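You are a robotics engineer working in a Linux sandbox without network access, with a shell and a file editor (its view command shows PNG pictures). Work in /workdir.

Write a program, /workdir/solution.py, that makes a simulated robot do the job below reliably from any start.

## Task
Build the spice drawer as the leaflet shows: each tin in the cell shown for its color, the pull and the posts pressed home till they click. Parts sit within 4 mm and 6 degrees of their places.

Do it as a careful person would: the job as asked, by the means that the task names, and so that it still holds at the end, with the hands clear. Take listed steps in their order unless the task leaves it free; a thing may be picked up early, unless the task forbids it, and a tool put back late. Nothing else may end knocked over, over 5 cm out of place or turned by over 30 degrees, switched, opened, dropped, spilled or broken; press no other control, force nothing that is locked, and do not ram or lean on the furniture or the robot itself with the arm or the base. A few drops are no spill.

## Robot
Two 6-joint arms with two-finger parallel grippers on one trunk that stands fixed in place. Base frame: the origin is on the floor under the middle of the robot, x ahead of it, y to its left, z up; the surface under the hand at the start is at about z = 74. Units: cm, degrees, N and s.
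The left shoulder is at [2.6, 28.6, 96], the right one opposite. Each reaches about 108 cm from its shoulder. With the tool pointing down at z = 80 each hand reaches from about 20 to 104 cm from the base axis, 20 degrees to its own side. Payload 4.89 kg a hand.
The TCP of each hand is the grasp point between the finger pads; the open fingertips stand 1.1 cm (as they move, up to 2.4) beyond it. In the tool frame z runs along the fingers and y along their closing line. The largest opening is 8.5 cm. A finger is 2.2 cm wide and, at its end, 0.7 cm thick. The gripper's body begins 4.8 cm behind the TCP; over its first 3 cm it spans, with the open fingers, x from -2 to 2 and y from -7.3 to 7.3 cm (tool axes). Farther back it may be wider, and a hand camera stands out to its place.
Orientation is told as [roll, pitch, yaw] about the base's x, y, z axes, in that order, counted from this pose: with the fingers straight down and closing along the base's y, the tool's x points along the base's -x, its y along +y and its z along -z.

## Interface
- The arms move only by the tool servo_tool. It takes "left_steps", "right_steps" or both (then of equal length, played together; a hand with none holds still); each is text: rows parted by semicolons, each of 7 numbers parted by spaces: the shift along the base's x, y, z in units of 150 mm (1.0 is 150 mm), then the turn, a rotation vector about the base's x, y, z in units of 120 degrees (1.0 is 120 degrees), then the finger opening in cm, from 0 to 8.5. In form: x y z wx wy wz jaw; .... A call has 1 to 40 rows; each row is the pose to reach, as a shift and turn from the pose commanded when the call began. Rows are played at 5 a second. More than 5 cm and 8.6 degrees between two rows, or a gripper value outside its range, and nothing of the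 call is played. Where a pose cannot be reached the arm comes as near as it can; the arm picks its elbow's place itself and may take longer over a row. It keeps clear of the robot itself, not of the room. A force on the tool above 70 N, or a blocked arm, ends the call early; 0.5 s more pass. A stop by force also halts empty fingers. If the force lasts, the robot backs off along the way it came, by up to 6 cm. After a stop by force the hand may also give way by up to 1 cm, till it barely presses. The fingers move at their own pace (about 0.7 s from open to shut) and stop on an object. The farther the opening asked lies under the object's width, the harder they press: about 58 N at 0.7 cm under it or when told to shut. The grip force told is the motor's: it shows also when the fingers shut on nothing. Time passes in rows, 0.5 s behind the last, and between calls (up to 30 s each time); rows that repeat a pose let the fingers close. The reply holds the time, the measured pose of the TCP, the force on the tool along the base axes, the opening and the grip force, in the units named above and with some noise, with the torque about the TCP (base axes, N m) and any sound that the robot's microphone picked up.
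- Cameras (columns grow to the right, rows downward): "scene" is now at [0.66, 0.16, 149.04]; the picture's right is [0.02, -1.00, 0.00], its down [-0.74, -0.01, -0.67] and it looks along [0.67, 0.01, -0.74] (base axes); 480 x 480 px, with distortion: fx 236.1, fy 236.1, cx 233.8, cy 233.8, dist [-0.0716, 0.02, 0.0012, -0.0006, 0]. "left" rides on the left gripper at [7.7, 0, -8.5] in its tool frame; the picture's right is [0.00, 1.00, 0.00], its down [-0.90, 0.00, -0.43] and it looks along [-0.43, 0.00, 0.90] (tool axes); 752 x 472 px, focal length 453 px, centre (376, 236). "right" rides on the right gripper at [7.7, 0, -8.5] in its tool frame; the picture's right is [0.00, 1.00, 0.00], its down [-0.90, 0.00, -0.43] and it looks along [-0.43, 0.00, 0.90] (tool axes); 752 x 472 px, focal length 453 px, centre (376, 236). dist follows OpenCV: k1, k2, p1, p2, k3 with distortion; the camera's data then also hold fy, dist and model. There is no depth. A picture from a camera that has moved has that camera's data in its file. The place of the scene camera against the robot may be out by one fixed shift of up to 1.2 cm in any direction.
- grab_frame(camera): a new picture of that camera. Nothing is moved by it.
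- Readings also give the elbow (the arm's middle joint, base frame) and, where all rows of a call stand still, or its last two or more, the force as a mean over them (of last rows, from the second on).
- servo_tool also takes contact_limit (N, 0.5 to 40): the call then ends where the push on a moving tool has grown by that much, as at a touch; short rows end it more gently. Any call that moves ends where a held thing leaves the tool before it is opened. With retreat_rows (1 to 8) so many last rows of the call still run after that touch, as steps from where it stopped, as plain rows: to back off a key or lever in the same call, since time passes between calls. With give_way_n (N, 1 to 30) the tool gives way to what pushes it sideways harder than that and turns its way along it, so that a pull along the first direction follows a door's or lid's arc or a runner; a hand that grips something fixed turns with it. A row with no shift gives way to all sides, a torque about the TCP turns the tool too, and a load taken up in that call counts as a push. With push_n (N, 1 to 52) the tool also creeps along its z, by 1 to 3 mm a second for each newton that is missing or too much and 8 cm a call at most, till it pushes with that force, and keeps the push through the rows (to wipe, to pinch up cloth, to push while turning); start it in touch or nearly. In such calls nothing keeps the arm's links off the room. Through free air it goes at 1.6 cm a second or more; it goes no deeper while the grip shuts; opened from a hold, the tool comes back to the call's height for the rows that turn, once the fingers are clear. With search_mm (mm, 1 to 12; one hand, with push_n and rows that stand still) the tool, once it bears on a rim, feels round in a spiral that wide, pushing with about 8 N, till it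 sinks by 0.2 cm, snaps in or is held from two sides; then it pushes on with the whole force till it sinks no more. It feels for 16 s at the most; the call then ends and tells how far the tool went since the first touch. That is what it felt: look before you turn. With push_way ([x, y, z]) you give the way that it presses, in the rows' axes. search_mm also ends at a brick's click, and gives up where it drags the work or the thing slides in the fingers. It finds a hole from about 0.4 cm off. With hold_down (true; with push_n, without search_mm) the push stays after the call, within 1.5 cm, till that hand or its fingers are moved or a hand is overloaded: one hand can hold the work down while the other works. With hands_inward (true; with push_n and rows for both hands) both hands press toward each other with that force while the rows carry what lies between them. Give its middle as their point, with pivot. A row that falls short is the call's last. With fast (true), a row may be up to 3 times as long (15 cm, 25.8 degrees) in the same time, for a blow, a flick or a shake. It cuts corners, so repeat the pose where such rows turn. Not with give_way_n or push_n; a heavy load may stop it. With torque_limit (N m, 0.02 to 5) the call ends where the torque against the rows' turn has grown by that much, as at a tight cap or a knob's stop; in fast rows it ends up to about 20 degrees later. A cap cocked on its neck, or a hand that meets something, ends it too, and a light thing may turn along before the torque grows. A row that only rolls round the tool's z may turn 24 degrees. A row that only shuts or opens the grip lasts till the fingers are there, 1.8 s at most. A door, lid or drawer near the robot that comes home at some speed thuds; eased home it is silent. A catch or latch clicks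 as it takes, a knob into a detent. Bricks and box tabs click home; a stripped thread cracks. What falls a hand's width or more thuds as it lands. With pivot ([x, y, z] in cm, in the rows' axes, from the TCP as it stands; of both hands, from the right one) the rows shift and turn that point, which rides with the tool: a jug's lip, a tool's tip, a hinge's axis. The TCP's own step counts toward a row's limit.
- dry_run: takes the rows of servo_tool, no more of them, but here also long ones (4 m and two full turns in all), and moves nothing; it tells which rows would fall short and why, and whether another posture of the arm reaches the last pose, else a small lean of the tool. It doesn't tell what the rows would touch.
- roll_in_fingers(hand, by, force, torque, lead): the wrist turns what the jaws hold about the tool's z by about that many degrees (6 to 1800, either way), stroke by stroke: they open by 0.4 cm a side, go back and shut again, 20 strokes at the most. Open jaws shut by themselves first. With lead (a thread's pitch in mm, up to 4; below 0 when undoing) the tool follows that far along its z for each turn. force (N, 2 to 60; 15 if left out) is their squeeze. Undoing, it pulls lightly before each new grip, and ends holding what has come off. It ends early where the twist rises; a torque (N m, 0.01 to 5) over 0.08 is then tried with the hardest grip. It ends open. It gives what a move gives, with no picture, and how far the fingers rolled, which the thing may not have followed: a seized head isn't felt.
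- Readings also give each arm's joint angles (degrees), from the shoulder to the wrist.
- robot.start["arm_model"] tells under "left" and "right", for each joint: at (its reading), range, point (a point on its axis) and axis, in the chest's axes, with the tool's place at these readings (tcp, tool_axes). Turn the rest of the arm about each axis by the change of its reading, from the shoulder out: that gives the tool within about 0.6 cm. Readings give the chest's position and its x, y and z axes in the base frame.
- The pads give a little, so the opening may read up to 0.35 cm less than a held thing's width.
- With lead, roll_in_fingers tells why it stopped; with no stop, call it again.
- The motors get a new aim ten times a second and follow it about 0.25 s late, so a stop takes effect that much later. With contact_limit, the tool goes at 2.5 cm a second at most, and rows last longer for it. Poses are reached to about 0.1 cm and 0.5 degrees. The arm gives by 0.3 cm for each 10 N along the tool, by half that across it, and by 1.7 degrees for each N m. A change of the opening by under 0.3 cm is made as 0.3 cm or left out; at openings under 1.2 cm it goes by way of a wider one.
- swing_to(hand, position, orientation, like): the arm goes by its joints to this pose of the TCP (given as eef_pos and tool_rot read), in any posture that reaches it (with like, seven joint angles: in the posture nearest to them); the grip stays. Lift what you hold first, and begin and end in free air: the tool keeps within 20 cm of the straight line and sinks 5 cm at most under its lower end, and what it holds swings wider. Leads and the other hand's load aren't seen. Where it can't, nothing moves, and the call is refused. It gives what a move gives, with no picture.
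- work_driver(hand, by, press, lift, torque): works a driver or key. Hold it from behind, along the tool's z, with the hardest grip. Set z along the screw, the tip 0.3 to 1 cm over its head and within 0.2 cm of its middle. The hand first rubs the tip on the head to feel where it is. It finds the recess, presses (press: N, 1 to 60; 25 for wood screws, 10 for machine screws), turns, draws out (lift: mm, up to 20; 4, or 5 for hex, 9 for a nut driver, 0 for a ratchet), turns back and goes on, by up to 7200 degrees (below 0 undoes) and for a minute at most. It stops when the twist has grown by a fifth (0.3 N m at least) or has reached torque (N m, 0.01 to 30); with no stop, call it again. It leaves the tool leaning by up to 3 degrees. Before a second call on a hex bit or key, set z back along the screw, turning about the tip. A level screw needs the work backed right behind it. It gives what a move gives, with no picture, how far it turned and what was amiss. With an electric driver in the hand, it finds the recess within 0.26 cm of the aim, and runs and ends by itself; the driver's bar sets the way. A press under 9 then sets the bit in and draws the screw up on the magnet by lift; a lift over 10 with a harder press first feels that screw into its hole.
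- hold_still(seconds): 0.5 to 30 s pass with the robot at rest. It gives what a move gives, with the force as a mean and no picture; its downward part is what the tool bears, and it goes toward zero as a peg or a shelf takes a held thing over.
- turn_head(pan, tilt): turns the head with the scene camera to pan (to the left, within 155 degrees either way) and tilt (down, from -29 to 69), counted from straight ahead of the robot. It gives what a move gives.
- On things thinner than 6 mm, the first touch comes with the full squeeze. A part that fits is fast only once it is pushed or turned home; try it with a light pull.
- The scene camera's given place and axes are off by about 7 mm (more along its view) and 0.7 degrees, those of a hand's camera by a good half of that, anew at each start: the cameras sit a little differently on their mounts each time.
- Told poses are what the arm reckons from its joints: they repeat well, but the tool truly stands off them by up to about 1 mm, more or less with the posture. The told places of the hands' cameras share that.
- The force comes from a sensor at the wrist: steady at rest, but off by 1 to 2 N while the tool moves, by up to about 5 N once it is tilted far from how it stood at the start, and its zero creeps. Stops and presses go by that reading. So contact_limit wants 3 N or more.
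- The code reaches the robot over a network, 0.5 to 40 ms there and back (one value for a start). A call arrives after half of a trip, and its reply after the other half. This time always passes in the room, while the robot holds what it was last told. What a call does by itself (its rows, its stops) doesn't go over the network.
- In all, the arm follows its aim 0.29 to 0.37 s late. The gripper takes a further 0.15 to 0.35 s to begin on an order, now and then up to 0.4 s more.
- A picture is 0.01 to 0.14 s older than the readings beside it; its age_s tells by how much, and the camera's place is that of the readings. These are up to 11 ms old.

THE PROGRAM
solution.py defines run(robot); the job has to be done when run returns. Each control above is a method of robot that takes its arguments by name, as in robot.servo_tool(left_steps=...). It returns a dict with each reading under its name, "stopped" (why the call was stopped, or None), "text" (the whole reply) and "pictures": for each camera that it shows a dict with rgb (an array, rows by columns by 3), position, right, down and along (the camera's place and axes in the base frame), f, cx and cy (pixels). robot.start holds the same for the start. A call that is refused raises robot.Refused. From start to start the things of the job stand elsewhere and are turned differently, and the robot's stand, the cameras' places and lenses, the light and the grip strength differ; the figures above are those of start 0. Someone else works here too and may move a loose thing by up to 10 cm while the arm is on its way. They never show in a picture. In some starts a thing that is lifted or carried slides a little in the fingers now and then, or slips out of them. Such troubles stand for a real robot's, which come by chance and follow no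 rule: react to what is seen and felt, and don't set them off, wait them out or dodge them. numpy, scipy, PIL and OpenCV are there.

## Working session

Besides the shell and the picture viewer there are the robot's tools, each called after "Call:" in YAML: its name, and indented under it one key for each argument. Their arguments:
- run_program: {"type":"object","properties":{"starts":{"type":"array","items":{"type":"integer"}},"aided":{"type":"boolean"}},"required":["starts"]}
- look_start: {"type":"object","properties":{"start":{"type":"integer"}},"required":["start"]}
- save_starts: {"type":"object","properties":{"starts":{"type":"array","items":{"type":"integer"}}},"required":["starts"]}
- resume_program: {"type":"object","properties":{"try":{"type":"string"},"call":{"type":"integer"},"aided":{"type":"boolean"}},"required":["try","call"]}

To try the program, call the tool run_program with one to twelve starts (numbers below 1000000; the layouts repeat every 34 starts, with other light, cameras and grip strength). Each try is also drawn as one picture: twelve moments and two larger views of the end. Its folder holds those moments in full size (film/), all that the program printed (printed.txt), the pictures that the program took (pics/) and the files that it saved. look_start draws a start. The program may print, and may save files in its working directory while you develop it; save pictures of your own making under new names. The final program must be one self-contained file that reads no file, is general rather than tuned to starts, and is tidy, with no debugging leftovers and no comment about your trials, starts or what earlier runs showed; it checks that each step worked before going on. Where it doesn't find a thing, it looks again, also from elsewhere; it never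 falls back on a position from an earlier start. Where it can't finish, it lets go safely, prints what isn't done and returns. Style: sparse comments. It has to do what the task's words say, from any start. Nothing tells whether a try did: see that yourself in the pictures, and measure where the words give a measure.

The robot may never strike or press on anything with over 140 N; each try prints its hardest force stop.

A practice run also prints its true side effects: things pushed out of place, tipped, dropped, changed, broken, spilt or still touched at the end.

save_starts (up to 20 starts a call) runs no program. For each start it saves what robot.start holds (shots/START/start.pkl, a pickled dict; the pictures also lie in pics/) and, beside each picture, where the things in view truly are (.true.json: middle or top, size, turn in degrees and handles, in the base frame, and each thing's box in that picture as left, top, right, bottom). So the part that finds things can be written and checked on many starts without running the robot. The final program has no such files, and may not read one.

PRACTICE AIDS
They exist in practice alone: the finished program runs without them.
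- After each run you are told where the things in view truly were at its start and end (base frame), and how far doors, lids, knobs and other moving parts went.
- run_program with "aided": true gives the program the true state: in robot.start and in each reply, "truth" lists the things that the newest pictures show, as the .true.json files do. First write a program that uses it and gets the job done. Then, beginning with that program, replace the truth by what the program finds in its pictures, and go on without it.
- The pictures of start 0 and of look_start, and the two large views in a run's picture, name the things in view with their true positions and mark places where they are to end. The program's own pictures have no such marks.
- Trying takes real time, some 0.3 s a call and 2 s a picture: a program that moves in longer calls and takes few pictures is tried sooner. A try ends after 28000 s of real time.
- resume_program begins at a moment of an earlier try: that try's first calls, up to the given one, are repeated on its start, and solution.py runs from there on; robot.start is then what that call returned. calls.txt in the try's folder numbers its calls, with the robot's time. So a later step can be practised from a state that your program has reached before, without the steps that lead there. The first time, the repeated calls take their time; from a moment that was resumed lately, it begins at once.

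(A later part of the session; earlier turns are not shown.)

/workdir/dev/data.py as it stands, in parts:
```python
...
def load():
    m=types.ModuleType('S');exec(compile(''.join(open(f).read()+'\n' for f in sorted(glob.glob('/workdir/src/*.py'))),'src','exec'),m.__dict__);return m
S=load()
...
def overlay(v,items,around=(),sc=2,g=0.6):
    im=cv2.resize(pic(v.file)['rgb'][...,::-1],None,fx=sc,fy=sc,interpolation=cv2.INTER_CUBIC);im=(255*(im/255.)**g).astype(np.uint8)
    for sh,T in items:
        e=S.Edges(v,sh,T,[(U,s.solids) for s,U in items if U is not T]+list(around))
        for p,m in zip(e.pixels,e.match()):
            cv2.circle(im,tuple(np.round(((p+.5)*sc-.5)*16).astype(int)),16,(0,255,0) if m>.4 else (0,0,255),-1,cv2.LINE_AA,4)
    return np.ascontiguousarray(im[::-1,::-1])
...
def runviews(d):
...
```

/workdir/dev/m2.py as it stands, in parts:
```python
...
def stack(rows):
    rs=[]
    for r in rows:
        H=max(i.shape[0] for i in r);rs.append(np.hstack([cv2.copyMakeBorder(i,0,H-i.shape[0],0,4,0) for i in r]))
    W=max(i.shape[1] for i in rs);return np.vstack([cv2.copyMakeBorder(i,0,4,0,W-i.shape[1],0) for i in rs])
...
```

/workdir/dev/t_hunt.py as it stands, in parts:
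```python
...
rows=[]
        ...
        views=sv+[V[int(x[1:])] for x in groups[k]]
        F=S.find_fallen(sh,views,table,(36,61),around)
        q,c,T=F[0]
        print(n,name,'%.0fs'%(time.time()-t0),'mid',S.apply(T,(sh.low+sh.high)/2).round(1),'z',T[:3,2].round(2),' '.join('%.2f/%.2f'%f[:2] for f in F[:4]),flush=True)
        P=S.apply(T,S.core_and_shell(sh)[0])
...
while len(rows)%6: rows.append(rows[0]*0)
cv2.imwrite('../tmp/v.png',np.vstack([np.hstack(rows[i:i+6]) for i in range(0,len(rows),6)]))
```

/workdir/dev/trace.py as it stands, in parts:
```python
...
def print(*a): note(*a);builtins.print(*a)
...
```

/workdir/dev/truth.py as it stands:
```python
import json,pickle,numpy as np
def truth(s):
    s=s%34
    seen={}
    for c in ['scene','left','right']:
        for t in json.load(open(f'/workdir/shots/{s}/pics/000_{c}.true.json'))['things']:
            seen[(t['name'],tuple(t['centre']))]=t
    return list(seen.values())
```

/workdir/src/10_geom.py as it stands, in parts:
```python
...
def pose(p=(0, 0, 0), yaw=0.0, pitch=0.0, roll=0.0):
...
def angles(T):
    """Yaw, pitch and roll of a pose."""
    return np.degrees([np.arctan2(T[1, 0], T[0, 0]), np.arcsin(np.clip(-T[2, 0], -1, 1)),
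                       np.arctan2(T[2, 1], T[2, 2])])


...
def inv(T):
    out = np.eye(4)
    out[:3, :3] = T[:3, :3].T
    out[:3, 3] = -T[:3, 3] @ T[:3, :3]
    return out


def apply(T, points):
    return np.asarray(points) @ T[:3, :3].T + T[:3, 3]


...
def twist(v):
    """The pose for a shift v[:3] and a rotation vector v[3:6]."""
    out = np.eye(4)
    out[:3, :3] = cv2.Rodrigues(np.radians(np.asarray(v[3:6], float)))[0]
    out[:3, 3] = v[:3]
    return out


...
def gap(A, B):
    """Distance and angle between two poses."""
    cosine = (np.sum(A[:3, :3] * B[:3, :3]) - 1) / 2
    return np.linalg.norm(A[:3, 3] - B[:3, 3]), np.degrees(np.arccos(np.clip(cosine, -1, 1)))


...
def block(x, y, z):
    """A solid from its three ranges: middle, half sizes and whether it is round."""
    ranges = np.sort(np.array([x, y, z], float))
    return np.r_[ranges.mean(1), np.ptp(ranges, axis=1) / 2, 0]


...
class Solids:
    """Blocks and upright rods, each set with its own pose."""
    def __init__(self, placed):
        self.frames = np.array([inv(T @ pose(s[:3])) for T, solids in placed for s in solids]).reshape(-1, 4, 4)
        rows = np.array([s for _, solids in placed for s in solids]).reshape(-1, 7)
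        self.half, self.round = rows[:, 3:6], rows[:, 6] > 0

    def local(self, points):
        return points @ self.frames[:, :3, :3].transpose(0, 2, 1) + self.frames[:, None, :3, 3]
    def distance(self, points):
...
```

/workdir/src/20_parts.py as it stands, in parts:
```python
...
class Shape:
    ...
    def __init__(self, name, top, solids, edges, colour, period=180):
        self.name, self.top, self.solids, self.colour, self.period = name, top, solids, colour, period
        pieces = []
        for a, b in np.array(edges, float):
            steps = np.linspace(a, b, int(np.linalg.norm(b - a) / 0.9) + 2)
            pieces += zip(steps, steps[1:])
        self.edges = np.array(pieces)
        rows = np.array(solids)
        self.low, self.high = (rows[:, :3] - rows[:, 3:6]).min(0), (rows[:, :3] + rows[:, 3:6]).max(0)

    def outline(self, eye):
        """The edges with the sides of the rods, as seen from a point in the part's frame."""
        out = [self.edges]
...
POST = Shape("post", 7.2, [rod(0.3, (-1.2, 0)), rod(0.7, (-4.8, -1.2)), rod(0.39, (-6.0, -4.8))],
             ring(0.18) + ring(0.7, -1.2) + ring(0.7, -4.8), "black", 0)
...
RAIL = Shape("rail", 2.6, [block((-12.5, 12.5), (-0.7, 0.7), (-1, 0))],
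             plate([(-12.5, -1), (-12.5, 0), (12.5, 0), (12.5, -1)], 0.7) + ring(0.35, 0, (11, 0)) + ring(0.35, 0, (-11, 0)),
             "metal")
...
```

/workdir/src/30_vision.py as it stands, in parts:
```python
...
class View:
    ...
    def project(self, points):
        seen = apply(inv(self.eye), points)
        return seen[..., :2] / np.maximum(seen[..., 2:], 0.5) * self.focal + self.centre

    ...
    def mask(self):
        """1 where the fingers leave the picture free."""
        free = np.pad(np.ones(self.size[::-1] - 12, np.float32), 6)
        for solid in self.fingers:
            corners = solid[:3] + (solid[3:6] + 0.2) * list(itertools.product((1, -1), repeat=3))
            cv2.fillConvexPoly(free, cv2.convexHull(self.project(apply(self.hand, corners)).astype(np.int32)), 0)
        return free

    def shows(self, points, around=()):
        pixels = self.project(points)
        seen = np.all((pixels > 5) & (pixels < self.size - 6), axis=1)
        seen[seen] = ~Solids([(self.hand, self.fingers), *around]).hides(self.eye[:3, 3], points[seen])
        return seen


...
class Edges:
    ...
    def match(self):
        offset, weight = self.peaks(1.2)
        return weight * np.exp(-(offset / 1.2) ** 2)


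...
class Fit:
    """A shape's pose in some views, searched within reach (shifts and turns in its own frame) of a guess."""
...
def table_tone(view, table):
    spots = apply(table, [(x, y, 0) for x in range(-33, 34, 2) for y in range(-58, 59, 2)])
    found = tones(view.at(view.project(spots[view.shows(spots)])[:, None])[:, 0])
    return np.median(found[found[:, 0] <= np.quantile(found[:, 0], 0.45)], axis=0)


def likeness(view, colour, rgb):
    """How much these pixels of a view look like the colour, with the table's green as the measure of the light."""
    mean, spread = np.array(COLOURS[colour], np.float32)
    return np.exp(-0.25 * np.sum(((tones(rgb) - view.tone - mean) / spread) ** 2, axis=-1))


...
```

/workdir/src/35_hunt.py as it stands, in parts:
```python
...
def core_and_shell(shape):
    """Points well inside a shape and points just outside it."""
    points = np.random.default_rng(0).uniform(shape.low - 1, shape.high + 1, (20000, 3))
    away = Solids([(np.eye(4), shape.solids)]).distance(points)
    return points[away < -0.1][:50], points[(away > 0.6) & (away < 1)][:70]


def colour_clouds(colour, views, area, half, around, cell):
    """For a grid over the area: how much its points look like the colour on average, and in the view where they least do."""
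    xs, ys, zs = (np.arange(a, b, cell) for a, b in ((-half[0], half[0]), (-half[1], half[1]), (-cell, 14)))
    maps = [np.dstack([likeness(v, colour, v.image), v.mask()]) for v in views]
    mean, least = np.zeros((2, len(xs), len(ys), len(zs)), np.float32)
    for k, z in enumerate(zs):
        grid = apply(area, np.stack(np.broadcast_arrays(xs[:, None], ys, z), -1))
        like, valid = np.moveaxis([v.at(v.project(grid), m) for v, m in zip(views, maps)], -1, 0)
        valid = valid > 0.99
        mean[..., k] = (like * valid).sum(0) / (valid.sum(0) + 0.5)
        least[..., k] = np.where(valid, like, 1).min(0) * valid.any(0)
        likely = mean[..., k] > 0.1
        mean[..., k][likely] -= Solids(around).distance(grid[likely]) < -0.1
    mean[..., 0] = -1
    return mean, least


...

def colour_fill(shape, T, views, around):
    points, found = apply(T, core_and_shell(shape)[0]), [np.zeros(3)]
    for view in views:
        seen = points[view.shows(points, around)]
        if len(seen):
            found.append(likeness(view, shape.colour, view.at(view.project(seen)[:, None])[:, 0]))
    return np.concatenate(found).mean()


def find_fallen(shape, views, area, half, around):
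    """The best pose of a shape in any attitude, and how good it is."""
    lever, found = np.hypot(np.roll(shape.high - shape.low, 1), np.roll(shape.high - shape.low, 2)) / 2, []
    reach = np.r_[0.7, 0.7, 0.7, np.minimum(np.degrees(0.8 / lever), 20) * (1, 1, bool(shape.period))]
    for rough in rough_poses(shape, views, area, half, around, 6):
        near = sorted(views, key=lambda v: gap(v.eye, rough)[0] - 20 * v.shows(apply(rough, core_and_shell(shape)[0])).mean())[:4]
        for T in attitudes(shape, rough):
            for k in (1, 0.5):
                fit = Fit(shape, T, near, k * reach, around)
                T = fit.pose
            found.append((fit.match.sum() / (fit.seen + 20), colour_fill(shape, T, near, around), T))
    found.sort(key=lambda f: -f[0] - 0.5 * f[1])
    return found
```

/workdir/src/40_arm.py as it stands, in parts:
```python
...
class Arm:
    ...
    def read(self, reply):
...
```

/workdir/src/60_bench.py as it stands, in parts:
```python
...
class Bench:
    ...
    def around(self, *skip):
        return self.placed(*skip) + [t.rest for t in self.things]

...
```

View /workdir/tmp/v.png

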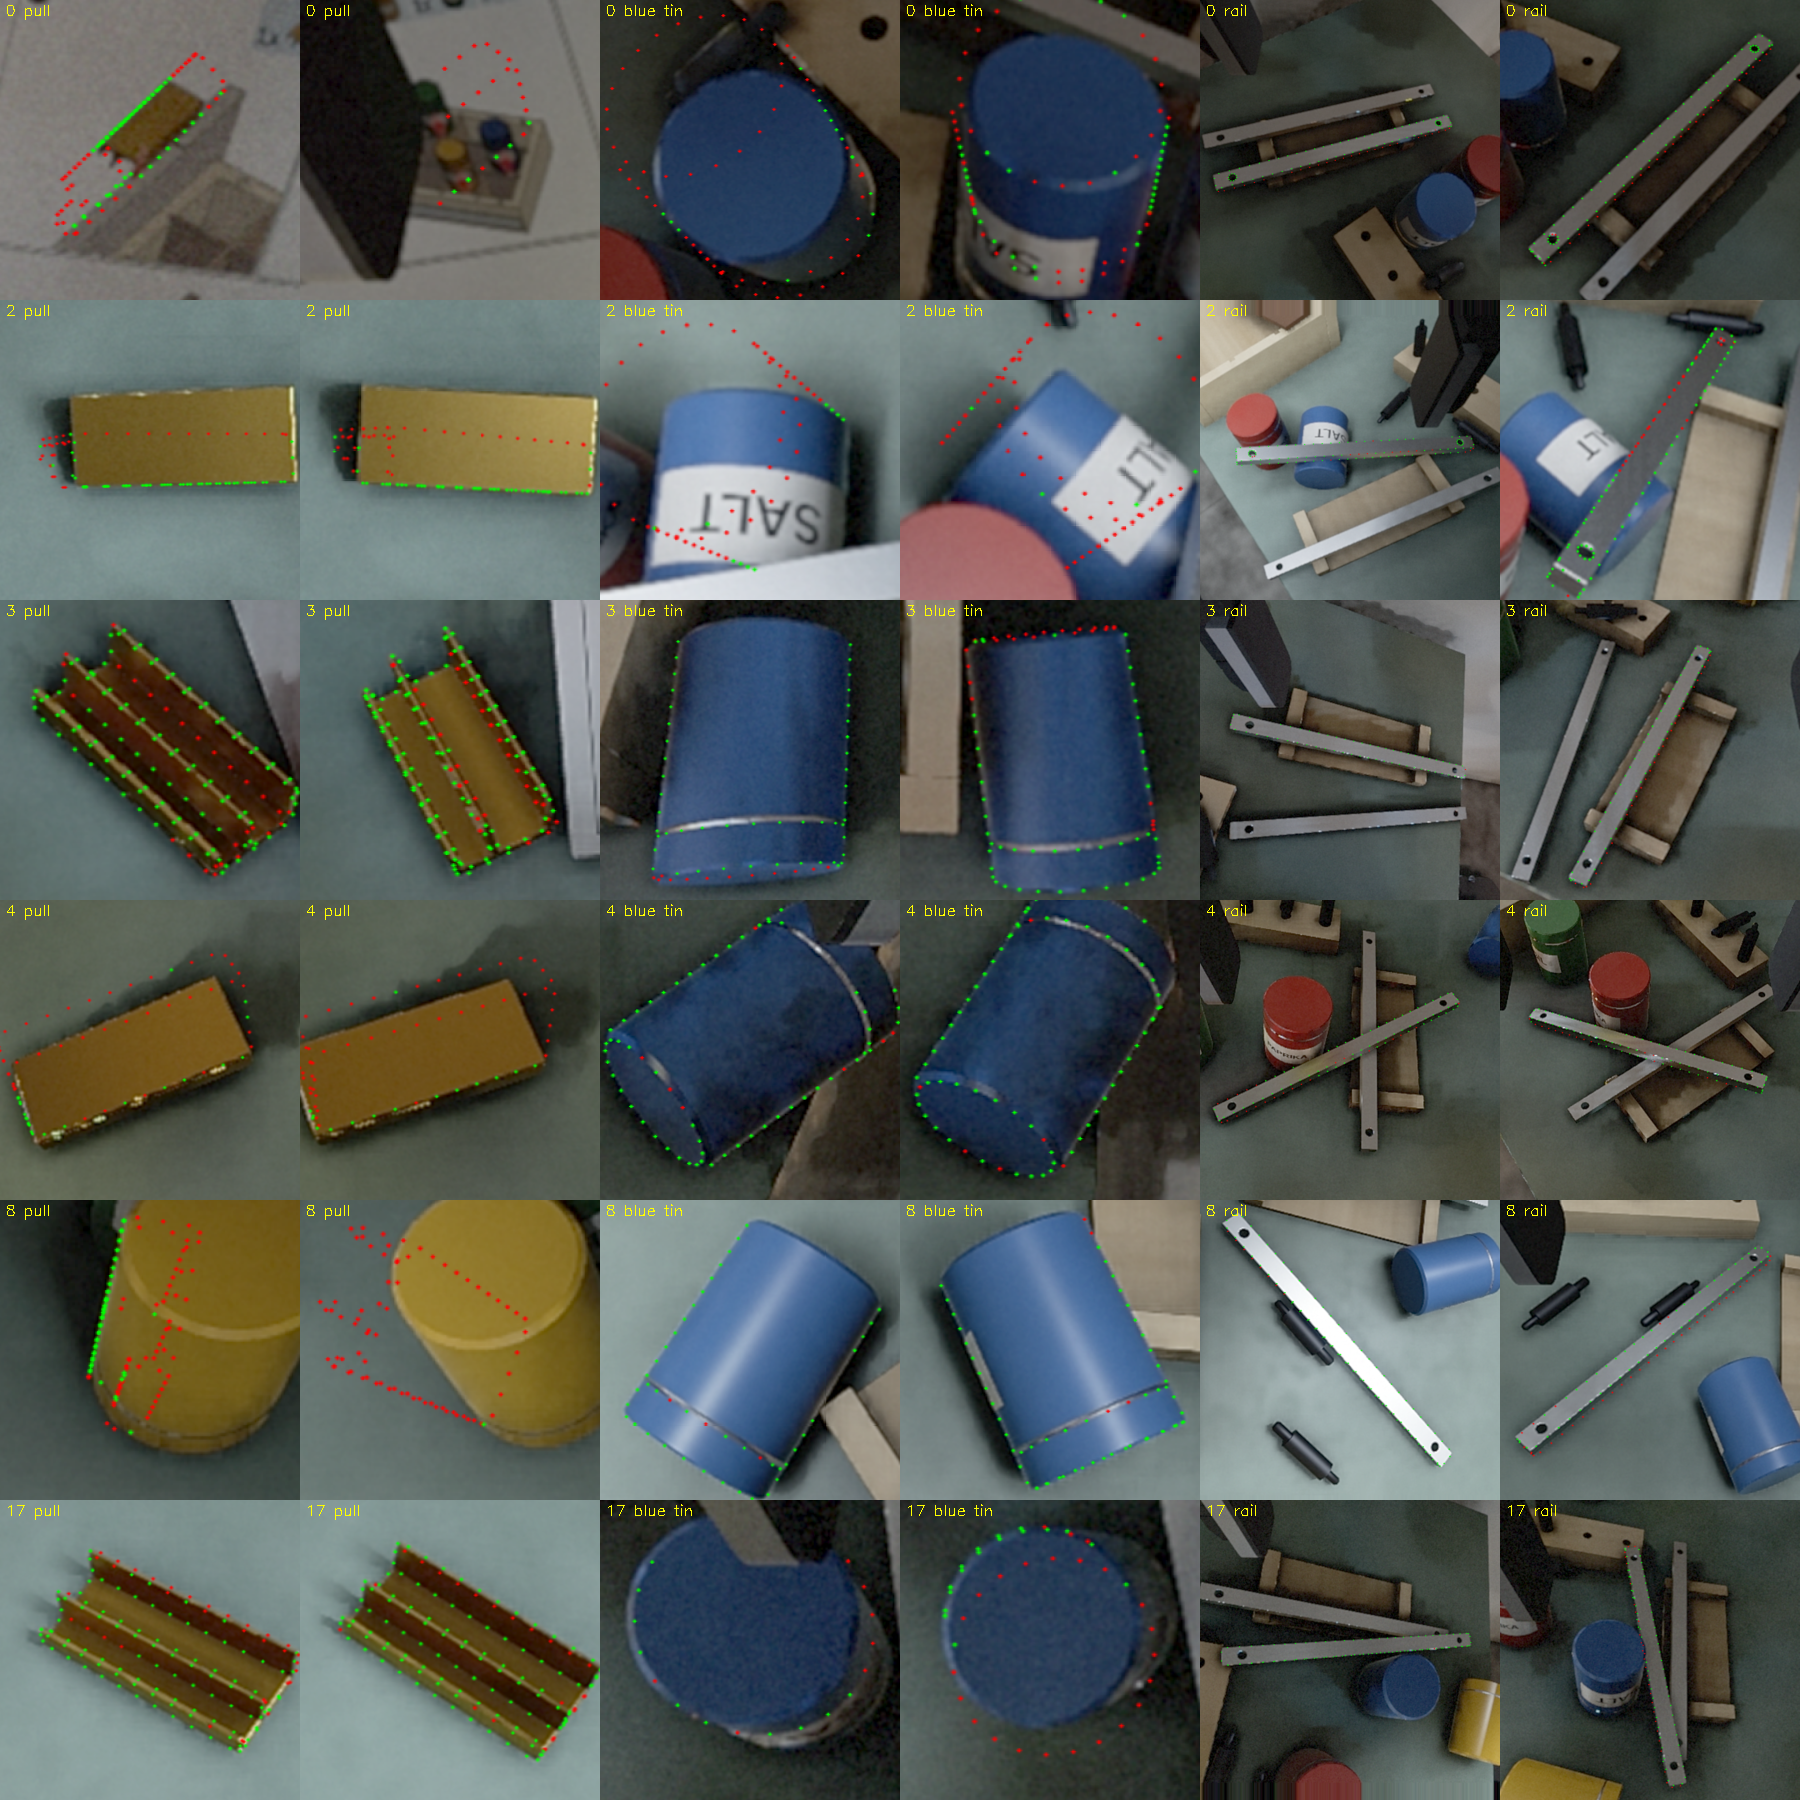

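```bash
cd /workdir; python3 - <<'E'
p='src/35_hunt.py';s=open(p).read()
a=s.index('def colour_clouds');b=s.index('def colour_fill')
s=s[:a]+'''class Cloud:
    """A grid over an area: how much its points look like a colour, and how far they are from the known things."""

    def __init__(self, colour, views, area, half, around, cell=0.4):
        self.cell, self.corner = cell, np.array([-half[0], -half[1], -cell])
        xs, ys, zs = (np.arange(a, b, cell) for a, b in zip(self.corner, (*half, 14)))
        maps = [np.dstack([likeness(v, colour, v.image), v.mask()]) for v in views]
        self.mean, self.least, self.gap = np.zeros((3, len(xs), len(ys), len(zs)), np.float32)
        for k, z in enumerate(zs):
            grid = apply(area, np.stack(np.broadcast_arrays(xs[:, None], ys, z), -1))
            like, valid = np.moveaxis([v.at(v.project(grid), m) for v, m in zip(views, maps)], -1, 0)
            valid = valid > 0.99
            self.mean[..., k] = (like * valid).sum(0) / (valid.sum(0) + 0.5)
            self.least[..., k] = np.where(valid, like, 1).min(0) * valid.any(0)
            likely = cv2.dilate(self.mean[..., k], np.ones((3, 3), np.uint8)) > 0.15
            self.gap[..., k] = z
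            self.gap[..., k][likely] = np.minimum(z, Solids(around).distance(grid[likely]))
        self.mean[self.gap < -0.15] = -1

    def at(self, grid, places, turns, points):
        index = np.rint((places[:, None] + points @ turns.transpose(0, 2, 1) - self.corner) / self.cell).astype(int)
        return grid[tuple(np.clip(index, 0, np.subtract(grid.shape, 1)).T)]

    def score(self, shape, places, turns):
        """How well the shape fills the colour at these poses of its middle, and rests on something."""
        core, shell = (points - shape.middle for points in core_and_shell(shape))
        afloat = np.maximum(self.at(self.gap, places, turns, core).min(0) - 0.6, 0)
        return (self.at(self.mean, places, turns, core).mean(0) - self.at(self.least, places, turns, shell).mean(0)
                - 0.1 * afloat - 0.02 * places[:, 2])

    def climb(self, shape, level, count):
        """Poses that score well, from many random ones; with level, only those that lie square on a face."""
        random, weights = np.random.default_rng(0), np.maximum(self.mean, 0).ravel().astype(float) ** 3 + 1e-9
        spots = random.choice(len(weights), 20000, p=weights / weights.sum())
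        places = self.corner + self.cell * np.transpose(np.unravel_index(spots, self.mean.shape))
        turns = np.array([pose((0, 0, 0), *a)[:3, :3] for a in random.uniform(0, 360, (len(places), 3)) // (step := (1, 90, 90) if level else 1) * step])
        keep = np.argsort(-self.score(shape, places, turns))[:250]
        places, turns, size = places[keep], turns[keep], (shape.high - shape.low) / 2
        for spread in np.geomspace(1, 0.06, 25):
            shift, tilt = random.normal(0, spread, (2, 24, len(keep), 3)) * (random.uniform(0, 1, (2, 24, len(keep), 3)) < 0.6)
            shift[0] = tilt[0] = 0
            tilt *= turns[:, 2] * 2 / size.max() if level else 2 / shape.lever
            tilt = turns[:, 2] * tilt.sum(2, keepdims=True) if level else tilt
            places = (places + np.einsum("nij,knj->kni", turns, shift * (0.5 + size / 3))).reshape(-1, 3)
            turns = np.tile(turns, (24, 1, 1)) @ Rotation.from_rotvec(tilt.reshape(-1, 3)).as_matrix()
            scores = self.score(shape, places, turns).reshape(24, -1)
            best = scores.argmax(0) * len(keep) + np.arange(len(keep))
            places, turns = places[best], turns[best]
        poses, points = [], core_and_shell(shape)[0]
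        for k in np.argsort(-scores.max(0)):
            T = np.r_[np.c_[turns[k], places[k] - turns[k] @ shape.middle], [[0, 0, 0, 1]]]
            if len(poses) < count and all(Solids([(P, [block(*zip(shape.low, shape.high))])]).distance(apply(T, points)).max() > 0.5 for P in poses):
                poses.append(T)
        return poses


def attitudes(shape, T):
    """A pose and those that fill about the same space the other ways up and round."""
    rolls = (0, 45, 90, 135) if shape is RAIL else (0, 180)
    return [T @ pose(shape.middle, yaw, 0, roll) @ pose(-shape.middle)
            for yaw in (0, 180)[:1 + (shape.period == 360)] for roll in rolls]


'''+s[b:]
a=s.index('def find_fallen')
s=s[:a]+'''def find_fallen(shape, views, area, half, around):
    """The best pose of a shape in any attitude, and how good it is."""
    reach = np.r_[0.8, 0.8, 0.8, np.minimum(np.degrees(0.9 / shape.lever), 20) * (1, 1, bool(shape.period))]

    def refined(T, scale):
        points = apply(T, core_and_shell(shape)[0])
        near = sorted(views, key=lambda v: gap(v.eye, T)[0] - 25 * v.shows(points).mean())[:4]
        fit = Fit(shape, T, near, scale * reach, around)
        return fit.match.sum() / (fit.seen + 20), colour_fill(shape, fit.pose, near, around), fit.pose

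    cloud = Cloud(shape.colour, views, area, half, around)
    guesses = [area @ T for level in (True, False) for T in cloud.climb(shape, level, 7)]
    for count, scale in ((8, 1), (4, 0.6), (4, 0.3)):
        found = [refined(T, scale) for guess in guesses for T in attitudes(shape, guess)]
        found.sort(key=lambda f: -f[0] * min(1, 3 * f[1]))
        guesses = [T for _, _, T in found[:count]]
    return found
'''
open(p,'w').write(s)
p='src/20_parts.py';s=open(p).read()
s=s.replace('''(rows[:, :3] + rows[:, 3:6]).max(0)
''','''(rows[:, :3] + rows[:, 3:6]).max(0)
        self.middle, size = (self.low + self.high) / 2, self.high - self.low
        self.lever = np.hypot(np.roll(size, 1), np.roll(size, 2)) / 2
''')
open(p,'w').write(s)
p='dev/t_hunt.py';s=open(p).read()
s=s.replace("    sv=[V","    around.append((pickle.load(open(d+'/bench.pkl','rb'))[1]@S.pose(pitch=30),[S.block((-0.7,6),(-22,22),(0,30.5))]))\n    sv=[V")
s=s.replace("F=S.find_fallen(sh,views,table,(36,61),around)","F=S.find_fallen(sh,views,table,(36,61),around) if name!='pull' else S.find_fallen(sh,views,table@S.pose((0,30,0)),(36,31),around)")
s=s.replace("'../tmp/v.png'","'../tmp/%s.png'%os.environ.get('O','v')")
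open(p,'w').write(s)
E
cd dev; export OMP_NUM_THREADS=1 OPENBLAS_NUM_THREADS=1; (O=v2 python3 t_hunt.py divider,post > ../tmp/o2.txt 2>&1 &) ; time python3 t_hunt.py pull,blue; sleep 45; cat ../tmp/o2.txt
```

```text
Traceback (most recent call last):
  File "/workdir/dev/t_hunt.py", line 1, in <module>
    from data import *
  File "/workdir/dev/data.py", line 13, in <module>
    S=load()
  File "/workdir/dev/data.py", line 12, in load
    m=types.ModuleType('S');exec(compile(''.join(open(f).read()+'\n' for f in sorted(glob.glob('/workdir/src/*.py'))),'src','exec'),m.__dict__);return m
                                 ~~~~~~~^^^^^^^^^^^^^^^^^^^^^^^^^^^^^^^^^^^^^^^^^^^^^^^^^^^^^^^^^^^^^^^^^^^^^^^^^^^^^^^^^^^^^^^^^^^
  File "src", line 705
SyntaxError: assignment expression cannot be used in a comprehension iterable expressionTraceback (most recent call last):
  File "/workdir/dev/t_hunt.py", line 1, in <module>
    from data import *
  File "/workdir/dev/data.py", line 13, in <module>
    S=load()
  File "/workdir/dev/data.py", line 12, in load
    m=types.ModuleType('S');exec(compile(''.join(open(f).read()+'\n' for f in sorted(glob.glob('/workdir/src/*.py'))),'src','exec'),m.__dict__);return m
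                                 ~~~~~~~^^^^^^^^^^^^^^^^^^^^^^^^^^^^^^^^^^^^^^^^^^^^^^^^^^^^^^^^^^^^^^^^^^^^^^^^^^^^^^^^^^^^^^^^^^^
  File "src", line 705
SyntaxError: assignment expression cannot be used in a comprehension iterable expression

real	0m0.151s
user	0m0.104s
sys	0m0.033s
```

```bash
cd /workdir; python3 - <<'E'
p='src/35_hunt.py';s=open(p).read()
a=s.index('        turns = np.array([pose((0, 0, 0), *a)');b=s.index('        keep = np.argsort')
s=s[:a]+'''        euler = random.uniform(0, 360, (len(places), 3))
        euler[:, 1:] -= level * (euler[:, 1:] % 90)
        turns = Rotation.from_euler("ZYX", euler, degrees=True).as_matrix()
'''+s[b:]
s=s.replace('''            tilt *= turns[:, 2] * 2 / size.max() if level else 2 / shape.lever
            tilt = turns[:, 2] * tilt.sum(2, keepdims=True) if level else tilt
''','''            tilt = tilt[..., :1] * turns[:, 2] * 2 / size.max() if level else tilt * 2 / shape.lever
''')
open(p,'w').write(s)
E
cd dev; export OMP_NUM_THREADS=1 OPENBLAS_NUM_THREADS=1; (O=v2 python3 t_hunt.py divider,post > ../tmp/o2.txt 2>&1 &) ; time python3 t_hunt.py pull,blue; while pgrep -f t_hunt >/dev/null; do sleep 3; done; cat ../tmp/o2.txt
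```

```text
0 pull 16s mid [108.8  36.5  74.6] z [-0.35 -0.05  0.94] 0.53/0.25 0.53/0.25 0.49/0.21 0.49/0.21
0 blue tin 10s mid [ 77.5 -28.7  77.7] z [ 0. -0.  1.] 0.44/0.51 0.44/0.51 0.44/0.51 0.44/0.51
2 pull 19s mid [91.7 42.6 75.2] z [-0.56  0.    0.83] 0.60/0.61 0.55/0.72 0.55/0.72 0.55/0.72
2 blue tin 9s mid [ 70.2 -24.8  76.7] z [0.64 0.77 0.01] 0.43/0.35 0.43/0.35 0.43/0.35 0.43/0.35
3 pull 22s mid [107.2  26.3  75. ] z [ 0.01 -0.06 -1.  ] 0.67/0.43 0.67/0.43 0.67/0.43 0.52/0.37
3 blue tin 10s mid [ 60.8 -17.6  76.9] z [-0.99 -0.11 -0.  ] 0.54/0.68 0.54/0.68 0.54/0.68 0.54/0.68
4 pull 26s mid [92.9 42.3 74.3] z [0.85 0.32 0.43] 0.41/0.86 0.40/0.78 0.38/0.78 0.38/0.78
4 blue tin 13s mid [ 86.5 -58.2  77. ] z [ 0.87 -0.49 -0.01] 0.63/0.67 0.63/0.67 0.62/0.67 0.62/0.68
8 pull 26s mid [90.9 32.5 74.1] z [-0.21  0.18  0.96] 0.54/0.37 0.52/0.34 0.58/0.28 0.58/0.28
8 blue tin 13s mid [ 62.8 -32.6  76.8] z [-0.92 -0.39  0.  ] 0.65/0.73 0.65/0.69 0.65/0.75 0.65/0.75
17 pull 24s mid [96.  35.4 74.9] z [ 0.   -0.02 -1.  ] 0.61/0.35 0.61/0.35 0.61/0.35 0.61/0.33
17 blue tin 12s mid [ 68.5 -30.4  78. ] z [ 0. -0. -1.] 0.52/0.61 0.51/0.64 0.51/0.70 0.51/0.58
0 long divider 15s mid [95.2  9.4 77.6] z [-0.46  0.13  0.88] 0.48/0.39 0.43/0.30 0.52/0.23 0.45/0.26
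0 short divider 10s mid [65.6 -0.4 77. ] z [-0.3  -0.02 -0.95] 0.17/0.46 0.16/0.45 0.16/0.45 0.16/0.46
0 post 9s mid [ 81.6 -24.7  75.2] z [ 0.01  1.   -0.1 ] 0.27/0.48 0.24/0.42 0.23/0.71 0.22/0.76
2 long divider 11s mid [78.   2.9 77.9] z [-1.   -0.05 -0.  ] 0.68/0.74 0.68/0.74 0.68/0.74 0.68/0.74
2 short divider 13s mid [69.4 22.  76.3] z [-0.01  0.57  0.82] 0.58/0.67 0.58/0.67 0.58/0.67 0.55/0.50
2 post 9s mid [ 80.8 -24.6  74.6] z [-0.98 -0.18  0.01] 0.63/0.61 0.63/0.61 0.61/0.59 0.61/0.59
3 long divider 17s mid [89.6 -4.9 77.2] z [-0.01  0.01  1.  ] 0.61/0.62 0.61/0.62 0.61/0.62 0.61/0.62
3 short divider 12s mid [68.5 42.1 77.3] z [-0.03  0.08 -1.  ] 0.62/0.50 0.62/0.40 0.61/0.37 0.57/0.42
3 post 10s mid [ 79.2 -28.9  77.1] z [-0.42  0.91 -0.01] 0.47/0.80 0.47/0.80 0.47/0.80 0.47/0.80
4 long divider 20s mid [74.  -6.2 75.8] z [-0.97 -0.07 -0.23] 0.30/0.71 0.28/0.65 0.28/0.61 0.27/0.66
4 short divider 18s mid [73.5 36.1 78. ] z [ 0.06 -0.76  0.65] 0.75/0.65 0.75/0.65 0.75/0.65 0.75/0.65
4 post 10s mid [ 84.9 -36.7  78.2] z [-0. -0.  1.] 0.61/0.85 0.61/0.85 0.61/0.85 0.61/0.85
8 long divider 18s mid [89.7  3.7 77.3] z [-0.01 -0.    1.  ] 0.75/0.64 0.75/0.64 0.75/0.63 0.75/0.64
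8 short divider 17s mid [68.4 41.4 77.3] z [ 0.   -0.01  1.  ] 0.79/0.61 0.79/0.57 0.79/0.61 0.79/0.61
8 post 11s mid [ 72.  -17.9  74.7] z [-0.8   0.6  -0.01] 0.71/0.62 0.70/0.60 0.70/0.60 0.68/0.61
17 long divider 16s mid [70.5  1.  77.5] z [1.   0.09 0.01] 0.42/0.71 0.42/0.71 0.42/0.71 0.42/0.71
17 short divider 18s mid [64.3 42.7 76.7] z [-0.34  0.94 -0.  ] 0.74/0.85 0.74/0.85 0.74/0.85 0.74/0.85
17 post 10s mid [ 76.2 -35.7  75.5] z [ 0.98 -0.11 -0.15] 0.28/0.71 0.27/0.67 0.27/0.56 0.27/0.68
real	3m27.597s
user	3m24.434s
sys	0m0.932s
```

```bash
cd /workdir; python3 - <<'E'
p='src/10_geom.py';s=open(p).read()
s=s.replace('''        self.frames = np.array([inv(T @ pose(s[:3])) for T, solids in placed for s in solids]).reshape(-1, 4, 4)
        rows = np.array([s for _, solids in placed for s in solids]).reshape(-1, 7)
''','''        rows = np.array([s for _, solids in placed for s in solids]).reshape(-1, 7)
        self.frames = np.array([F for T, solids in placed for F in [inv(T)] * len(solids)]).reshape(-1, 4, 4)
        self.frames[:, :3, 3] -= rows[:, :3]
''')
open(p,'w').write(s)
p='src/35_hunt.py';s=open(p).read()
s=s.replace('''        poses, points = [], core_and_shell(shape)[0]
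        for k in np.argsort(-scores.max(0)):
            T = np.r_[np.c_[turns[k], places[k] - turns[k] @ shape.middle], [[0, 0, 0, 1]]]
            if len(poses) < count and all(Solids([(P, [block(*zip(shape.low, shape.high))])]).distance(apply(T, points)).max() > 0.5 for P in poses):
                poses.append(T)
        return poses
''','''        return distinct(shape, [np.r_[np.c_[turns[k], places[k] - turns[k] @ shape.middle], [[0, 0, 0, 1]]]
                                for k in np.argsort(-scores.max(0))], count)
''')
s=s.replace('''def attitudes(''','''def distinct(shape, poses, count):
    """The first of the poses that don't fill nearly the same space as an earlier one."""
    kept, bounds = [], [block(*zip(shape.low, shape.high))]
    for T in poses:
        points = apply(T, core_and_shell(shape)[0])
        if len(kept) < count and all(Solids([(P, bounds)]).distance(points).max() > 0.35 for P in kept):
            kept.append(T)
    return kept


def attitudes(''')
a=s.index('def find_fallen')
s=s[:a]+'''def find_fallen(shape, views, area, half, around):
    """The best pose of a shape in any attitude, and how well it fits the pictures and rests on something."""
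    reach = np.r_[0.8, 0.8, 0.8, np.minimum(np.degrees(0.9 / shape.lever), 20) * (1, 1, bool(shape.period))]
    support, random = Solids(around + [(area, [block((-99, 99), (-99, 99), (-9, 0))])]), np.random.default_rng(0)

    def refined(T, scale):
        points = apply(T, core_and_shell(shape)[0])
        near = sorted(views, key=lambda v: gap(v.eye, T)[0] - 25 * v.shows(points, around).mean())[:4]
        fit = Fit(shape, T, near, scale * reach, around)
        apart = support.distance(apply(fit.pose, shape.edges[:, 0])).min()
        return (fit.match.sum() / (fit.seen + 20) * min(1, 3 * colour_fill(shape, fit.pose, near, around))
                / (1 + (apart / 0.9) ** 2)), fit.pose

    cloud = Cloud(shape.colour, views, area, half, around)
    guesses, found = [area @ T for level in (True, False) for T in cloud.climb(shape, level, 7)], []
    for count in (8, 6, 4, 3, 1):
        found += [refined(T, 1) for guess in guesses for T in attitudes(shape, guess)]
        found.sort(key=lambda f: -f[0])
        best = distinct(shape, [T for _, T in found], count)
        guesses = best + [T @ twist(random.normal(0, 1, 6) * reach * (1 + shape.lever[2] / 8, 1, 1, 1, 1, 1)) for T in best * 2]
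    return max(found[0], refined(found[0][1], 0.3), key=lambda f: f[0])
'''
open(p,'w').write(s)
p='dev/t_hunt.py';s=open(p).read()
s=s.replace("q,c,T=F[0]","q,T=F").replace("' '.join('%.2f/%.2f'%f[:2] for f in F[:4])","'%.2f'%q")
open(p,'w').write(s)
E
cd dev; export OMP_NUM_THREADS=1 OPENBLAS_NUM_THREADS=1; (O=v2 python3 t_hunt.py divider,post > ../tmp/o2.txt 2>&1 &) ; time python3 t_hunt.py pull,blue; while pgrep -f t_hunt >/dev/null; do sleep 3; done; cat ../tmp/o2.txt
```

```text
0 pull 68s mid [107.3  36.8  75.4] z [0.72 0.1  0.69] 0.32
0 blue tin 28s mid [ 77.5 -28.7  77.7] z [ 0. -0.  1.] 0.42
2 pull 76s mid [91.7 42.6 75.1] z [-0.55  0.    0.84] 0.60
2 blue tin 27s mid [ 70.2 -24.8  76.7] z [0.64 0.77 0.01] 0.43
3 pull 76s mid [107.2  26.3  75. ] z [ 0.01 -0.05 -1.  ] 0.61
3 blue tin 32s mid [ 60.8 -17.6  76.9] z [-0.99 -0.11 -0.01] 0.54
4 pull 79s mid [93.1 42.4 74.9] z [0.03 0.02 1.  ] 0.60
4 blue tin 32s mid [ 86.5 -58.2  77. ] z [ 0.87 -0.49 -0.01] 0.61
8 pull 79s mid [90.1 32.4 77.8] z [-0.63  0.68 -0.38] 0.43
8 blue tin 33s mid [ 62.8 -32.6  76.8] z [-0.92 -0.39 -0.  ] 0.65
Still running in the background as job /tmp/bash_jobs.1000/80358673dfbc (pid 5606).
```

```bash
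cd /workdir/dev; cat > t_h2.py <<'E'
from data import *
ims=[]
for n,c,yaw in ((0,(108.4,36.5),8),(8,(90.6,32.9),-47)):
    d='/workdir/runs/018_start%d'%n;V=runviews(d);groups,spots,things,table=pickle.load(open(d+'/drops.pkl','rb'))
    around=[(T,s) for _,T,s,r in things]+[(T,r) for _,T,s,r in things if r]
    sv=[V[int(x[1:])] for x in groups['survey']]
    for v in sv: v.tone=S.table_tone(v,table)
    views=sv+[V[int(x[1:])] for x in groups[2]];sh=S.PULL;R=[]
    for w in (0,90,180,270):
        T=S.pose((*c,74),yaw+w,0,180);P=S.apply(T,S.core_and_shell(sh)[0])
        near=sorted(views,key=lambda v:S.gap(v.eye,T)[0]-25*v.shows(P,around).mean())[:4]
        f=S.Fit(sh,T,near,(.8,.8,.3,8,5,5),around);R.append((f.quality,w,f.pose,S.colour_fill(sh,f.pose,near,around)))
    print([(round(r[0],2),r[1],round(r[3],2)) for r in R]);T=max(R,key=lambda r:r[0])[2]
    for v in near:
        im=overlay(v,[(sh,T)],around,sc=2);px=v.project(P).mean(0)
        ims.append(cv2.getRectSubPix(im,(360,360),tuple(map(float,(v.size-px)*2))))
cv2.imwrite('../tmp/v.png',np.vstack([np.hstack(ims[:4]),np.hstack(ims[4:])]))
E
python3 t_h2.py; cat ../tmp/o2.txt
```

```text
[(np.float64(0.14), 0, np.float64(0.16)), (np.float64(0.51), 90, np.float64(0.21)), (np.float64(0.15), 180, np.float64(0.11)), (np.float64(0.39), 270, np.float64(0.17))]
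[(np.float64(0.12), 0, np.float64(0.19)), (np.float64(0.6), 90, np.float64(0.28)), (np.float64(0.11), 180, np.float64(0.24)), (np.float64(0.33), 270, np.float64(0.21))]
0 long divider 56s mid [94.1  9.7 78.9] z [ 0.17 -0.05 -0.99] 0.36
0 short divider 30s mid [62.6  4.8 80.1] z [0.98 0.08 0.16] 0.25
0 post 19s mid [ 80.8 -24.6  76.9] z [ 0.06  0.95 -0.31] 0.21
2 long divider 45s mid [78.   2.9 77.9] z [-1.   -0.05 -0.  ] 0.67
2 short divider 42s mid [69.4 22.  76.3] z [-0.02  0.57  0.82] 0.52
2 post 20s mid [ 80.8 -24.6  74.6] z [-0.98 -0.18  0.01] 0.61
3 long divider 53s mid [89.6 -4.9 77. ] z [0.05 0.01 1.  ] 0.47
3 short divider 38s mid [69.  42.1 77.3] z [-0.    0.01 -1.  ] 0.34
3 post 21s mid [ 78.3 -19.9  75.8] z [-0.98  0.2   0.02] 0.21
4 long divider 56s mid [ 73.7 -12.1  77.3] z [-1.   -0.03 -0.05] 0.20
4 short divider 55s mid [73.5 36.1 78. ] z [ 0.05 -0.76  0.65] 0.67
4 post 23s mid [ 84.9 -36.7  78.2] z [-0. -0.  1.] 0.61
8 long divider 61s mid [89.7  3.7 77.3] z [-0.01 -0.    1.  ] 0.50
8 short divider 56s mid [68.4 41.4 77.4] z [-0.  0. -1.] 0.40
```

View /workdir/tmp/v.png

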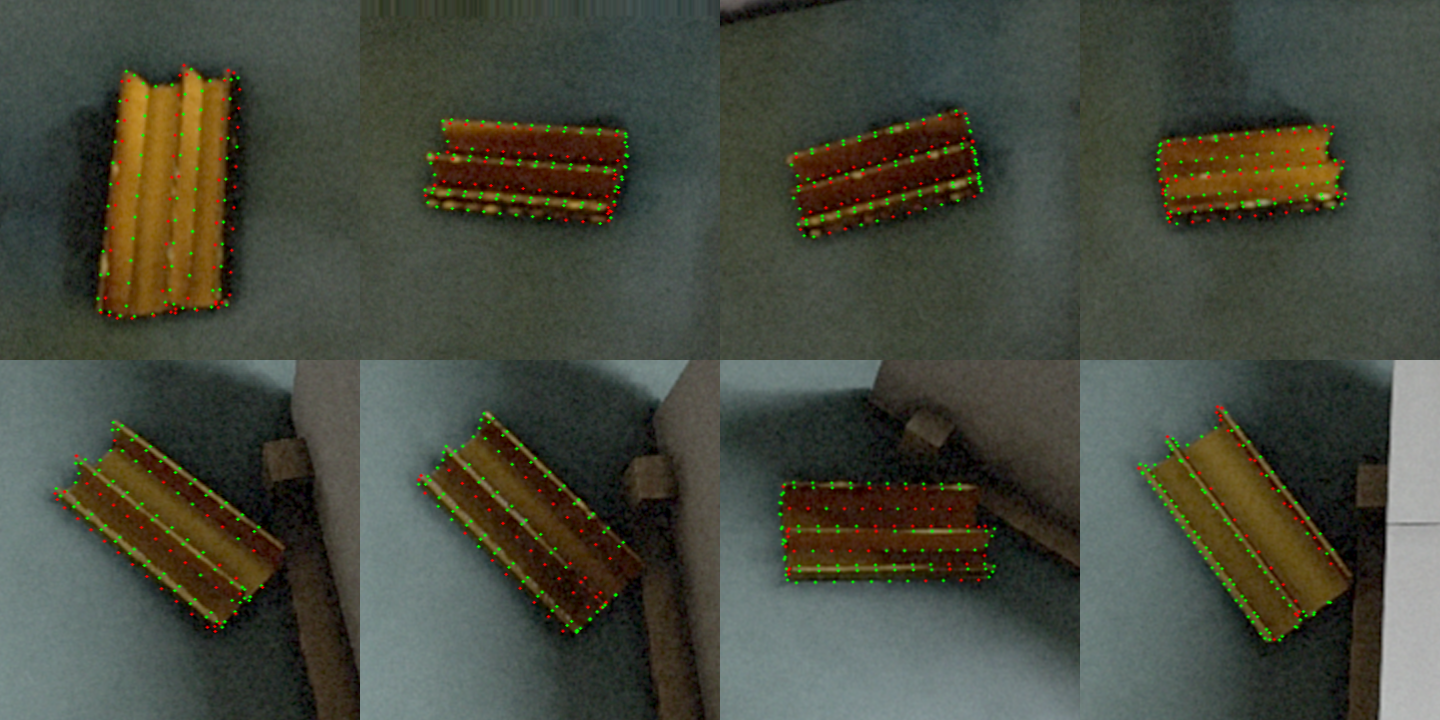

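```bash
cd /workdir; kill -- -$(cat /tmp/bash_jobs.1000/80358673dfbc/pid) 2>/dev/null; pkill -f t_hunt.py; python3 - <<'E'
p='src/35_hunt.py';s=open(p).read()
s=s.replace('maps = [np.dstack([likeness(v, colour, v.image), v.mask()]) for v in views]','maps = [np.dstack([likeness(v, colour, v.image) ** (0.4 if colour == "gold" else 1), v.mask()]) for v in views]')
a=s.index('def find_fallen')
s=s[:a]+'''def find_fallen(shape, views, area, half, around):
    """The best pose of a shape in any attitude, and how well it fits the pictures and rests on something."""
    reach = np.r_[0.8, 0.8, 0.8, np.minimum(np.degrees(0.9 / shape.lever), 20) * (1, 1, bool(shape.period))]
    support, random = Solids(around + [(area, [block((-99, 99), (-99, 99), (-9, 0))])]), np.random.default_rng(0)

    def refined(T, scale=1.0):
        points = apply(T, core_and_shell(shape)[0])
        close = [(P, solids) for P, solids in around if gap(P, T)[0] < 32]
        near = sorted(views, key=lambda v: gap(v.eye, T)[0] - 25 * v.shows(points, close).mean())[:3]
        fit = Fit(shape, T, near, scale * reach, close)
        apart = support.distance(apply(fit.pose, shape.edges[:, 0])).min()
        return (fit.match.sum() / (fit.seen + 15) * min(1, 5 * colour_fill(shape, fit.pose, near, close))
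                / (1 + (apart / 1.2) ** 2)), fit.pose

    cloud, found = Cloud(shape.colour, views, area, half, around), []
    guesses = [area @ T for level in (True, False) for T in cloud.climb(shape, level, 16 if shape is POST else 6)]
    guesses = [T for guess in guesses for T in attitudes(shape, guess)]
    for count in (6, 4, 3, 2, 1):
        found = sorted(found + [refined(T) for T in guesses], key=lambda f: -f[0])
        best = [T for P in distinct(shape, [T for _, T in found], count) for T in attitudes(shape, P)]
        guesses = best + [T @ twist(random.normal(0, 1, 6) * reach * (1 + shape.lever[2] / 6, 1, 1, 1, 1, 1)) for T in best]
    return max(found[0], refined(found[0][1], 0.3), key=lambda f: f[0])
'''
open(p,'w').write(s)
p='dev/t_hunt.py';s=open(p).read()
a=s.index("        F=S.find_fallen");b=s.index("        q,T=F")
s=s[:a]+"        F=S.find_fallen(sh,views,S.pose((*p[:2],74),S.angles(table)[0]),(20,20) if 'long' not in name else (26,26),around)\n"+s[b:]
open(p,'w').write(s)
E
cd dev; export OMP_NUM_THREADS=1 OPENBLAS_NUM_THREADS=1; O=v2 python3 t_hunt.py divider > ../tmp/o2.txt 2>&1 &
python3 t_hunt.py pull,yellow,post; wait; cat ../tmp/o2.txt
```

```text
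0 pull 32s mid [107.3  36.2  75.6] z [0.72 0.1  0.68] 0.51
0 yellow tin 10s mid [70.5 -9.  76.6] z [-0.99 -0.1   0.05] 0.25
0 post 13s mid [ 79.4 -23.4  75.8] z [-0.84  0.25 -0.48] 0.25
2 pull 37s mid [91.5 42.6 75.1] z [-0.42 -0.01  0.91] 0.57
2 yellow tin 13s mid [ 81.8 -56.4  78.1] z [ 0.01 -0.01 -1.  ] 0.60
2 post 11s mid [ 80.8 -24.6  74.6] z [-0.98 -0.18  0.  ] 0.66
3 pull 29s mid [107.2  26.3  75. ] z [ 0.01 -0.05 -1.  ] 0.64
3 yellow tin 13s mid [ 90.4 -37.5  76.9] z [-0.09  1.   -0.  ] 0.72
3 post 13s mid [ 79.2 -28.9  77.1] z [-0.42  0.91 -0.01] 0.45
4 pull 34s mid [93.1 42.4 74.9] z [0.03 0.02 1.  ] 0.60
4 yellow tin 12s mid [ 67.1 -14.4  79.4] z [1.   0.04 0.01] 0.25
4 post 12s mid [ 84.9 -36.7  78.2] z [-0. -0.  1.] 0.62
8 pull 33s mid [90.6 32.8 75.1] z [-0.01 -0.02 -1.  ] 0.49
8 yellow tin 13s mid [ 98.3 -28.1  77.8] z [-0.01 -0.    1.  ] 0.55
8 post 13s mid [ 72.  -17.9  74.7] z [-0.8   0.6  -0.01] 0.68
17 pull 29s mid [95.9 35.4 74.9] z [-0.01 -0.02 -1.  ] 0.64
17 yellow tin 13s mid [ 57.3 -27.8  76.8] z [-0.23 -0.97 -0.  ] 0.75
17 post 12s mid [ 78.3 -35.3  76.4] z [0.99 0.04 0.13] 0.32
0 long divider 24s mid [95.1  9.3 77.9] z [ 0.51 -0.12 -0.85] 0.45
0 short divider 21s mid [72.2 43.  80. ] z [ 0.1  -0.3   0.95] 0.47
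2 long divider 29s mid [78.   2.9 77.9] z [-1.   -0.05 -0.  ] 0.66
2 short divider 22s mid [69.4 22.  76.3] z [-0.02  0.57  0.82] 0.55
3 long divider 22s mid [89.6 -4.9 77.3] z [-0.01 -0.    1.  ] 0.57
3 short divider 17s mid [72.2 35.2 77.2] z [-0. -0. -1.] 0.48
4 long divider 28s mid [ 73.6 -12.1  79.4] z [-1.   -0.03 -0.03] 0.42
4 short divider 18s mid [73.5 36.1 78. ] z [ 0.05 -0.76  0.65] 0.68
8 long divider 29s mid [89.7  3.7 77.3] z [-0.01 -0.    1.  ] 0.58
8 short divider 21s mid [68.4 41.4 77.4] z [-0.    0.01 -1.  ] 0.47
17 long divider 28s mid [70.7 -1.3 78. ] z [-1.   -0.09  0.01] 0.71
17 short divider 21s mid [64.3 42.7 76.7] z [-0.34  0.94 -0.  ] 0.74
```

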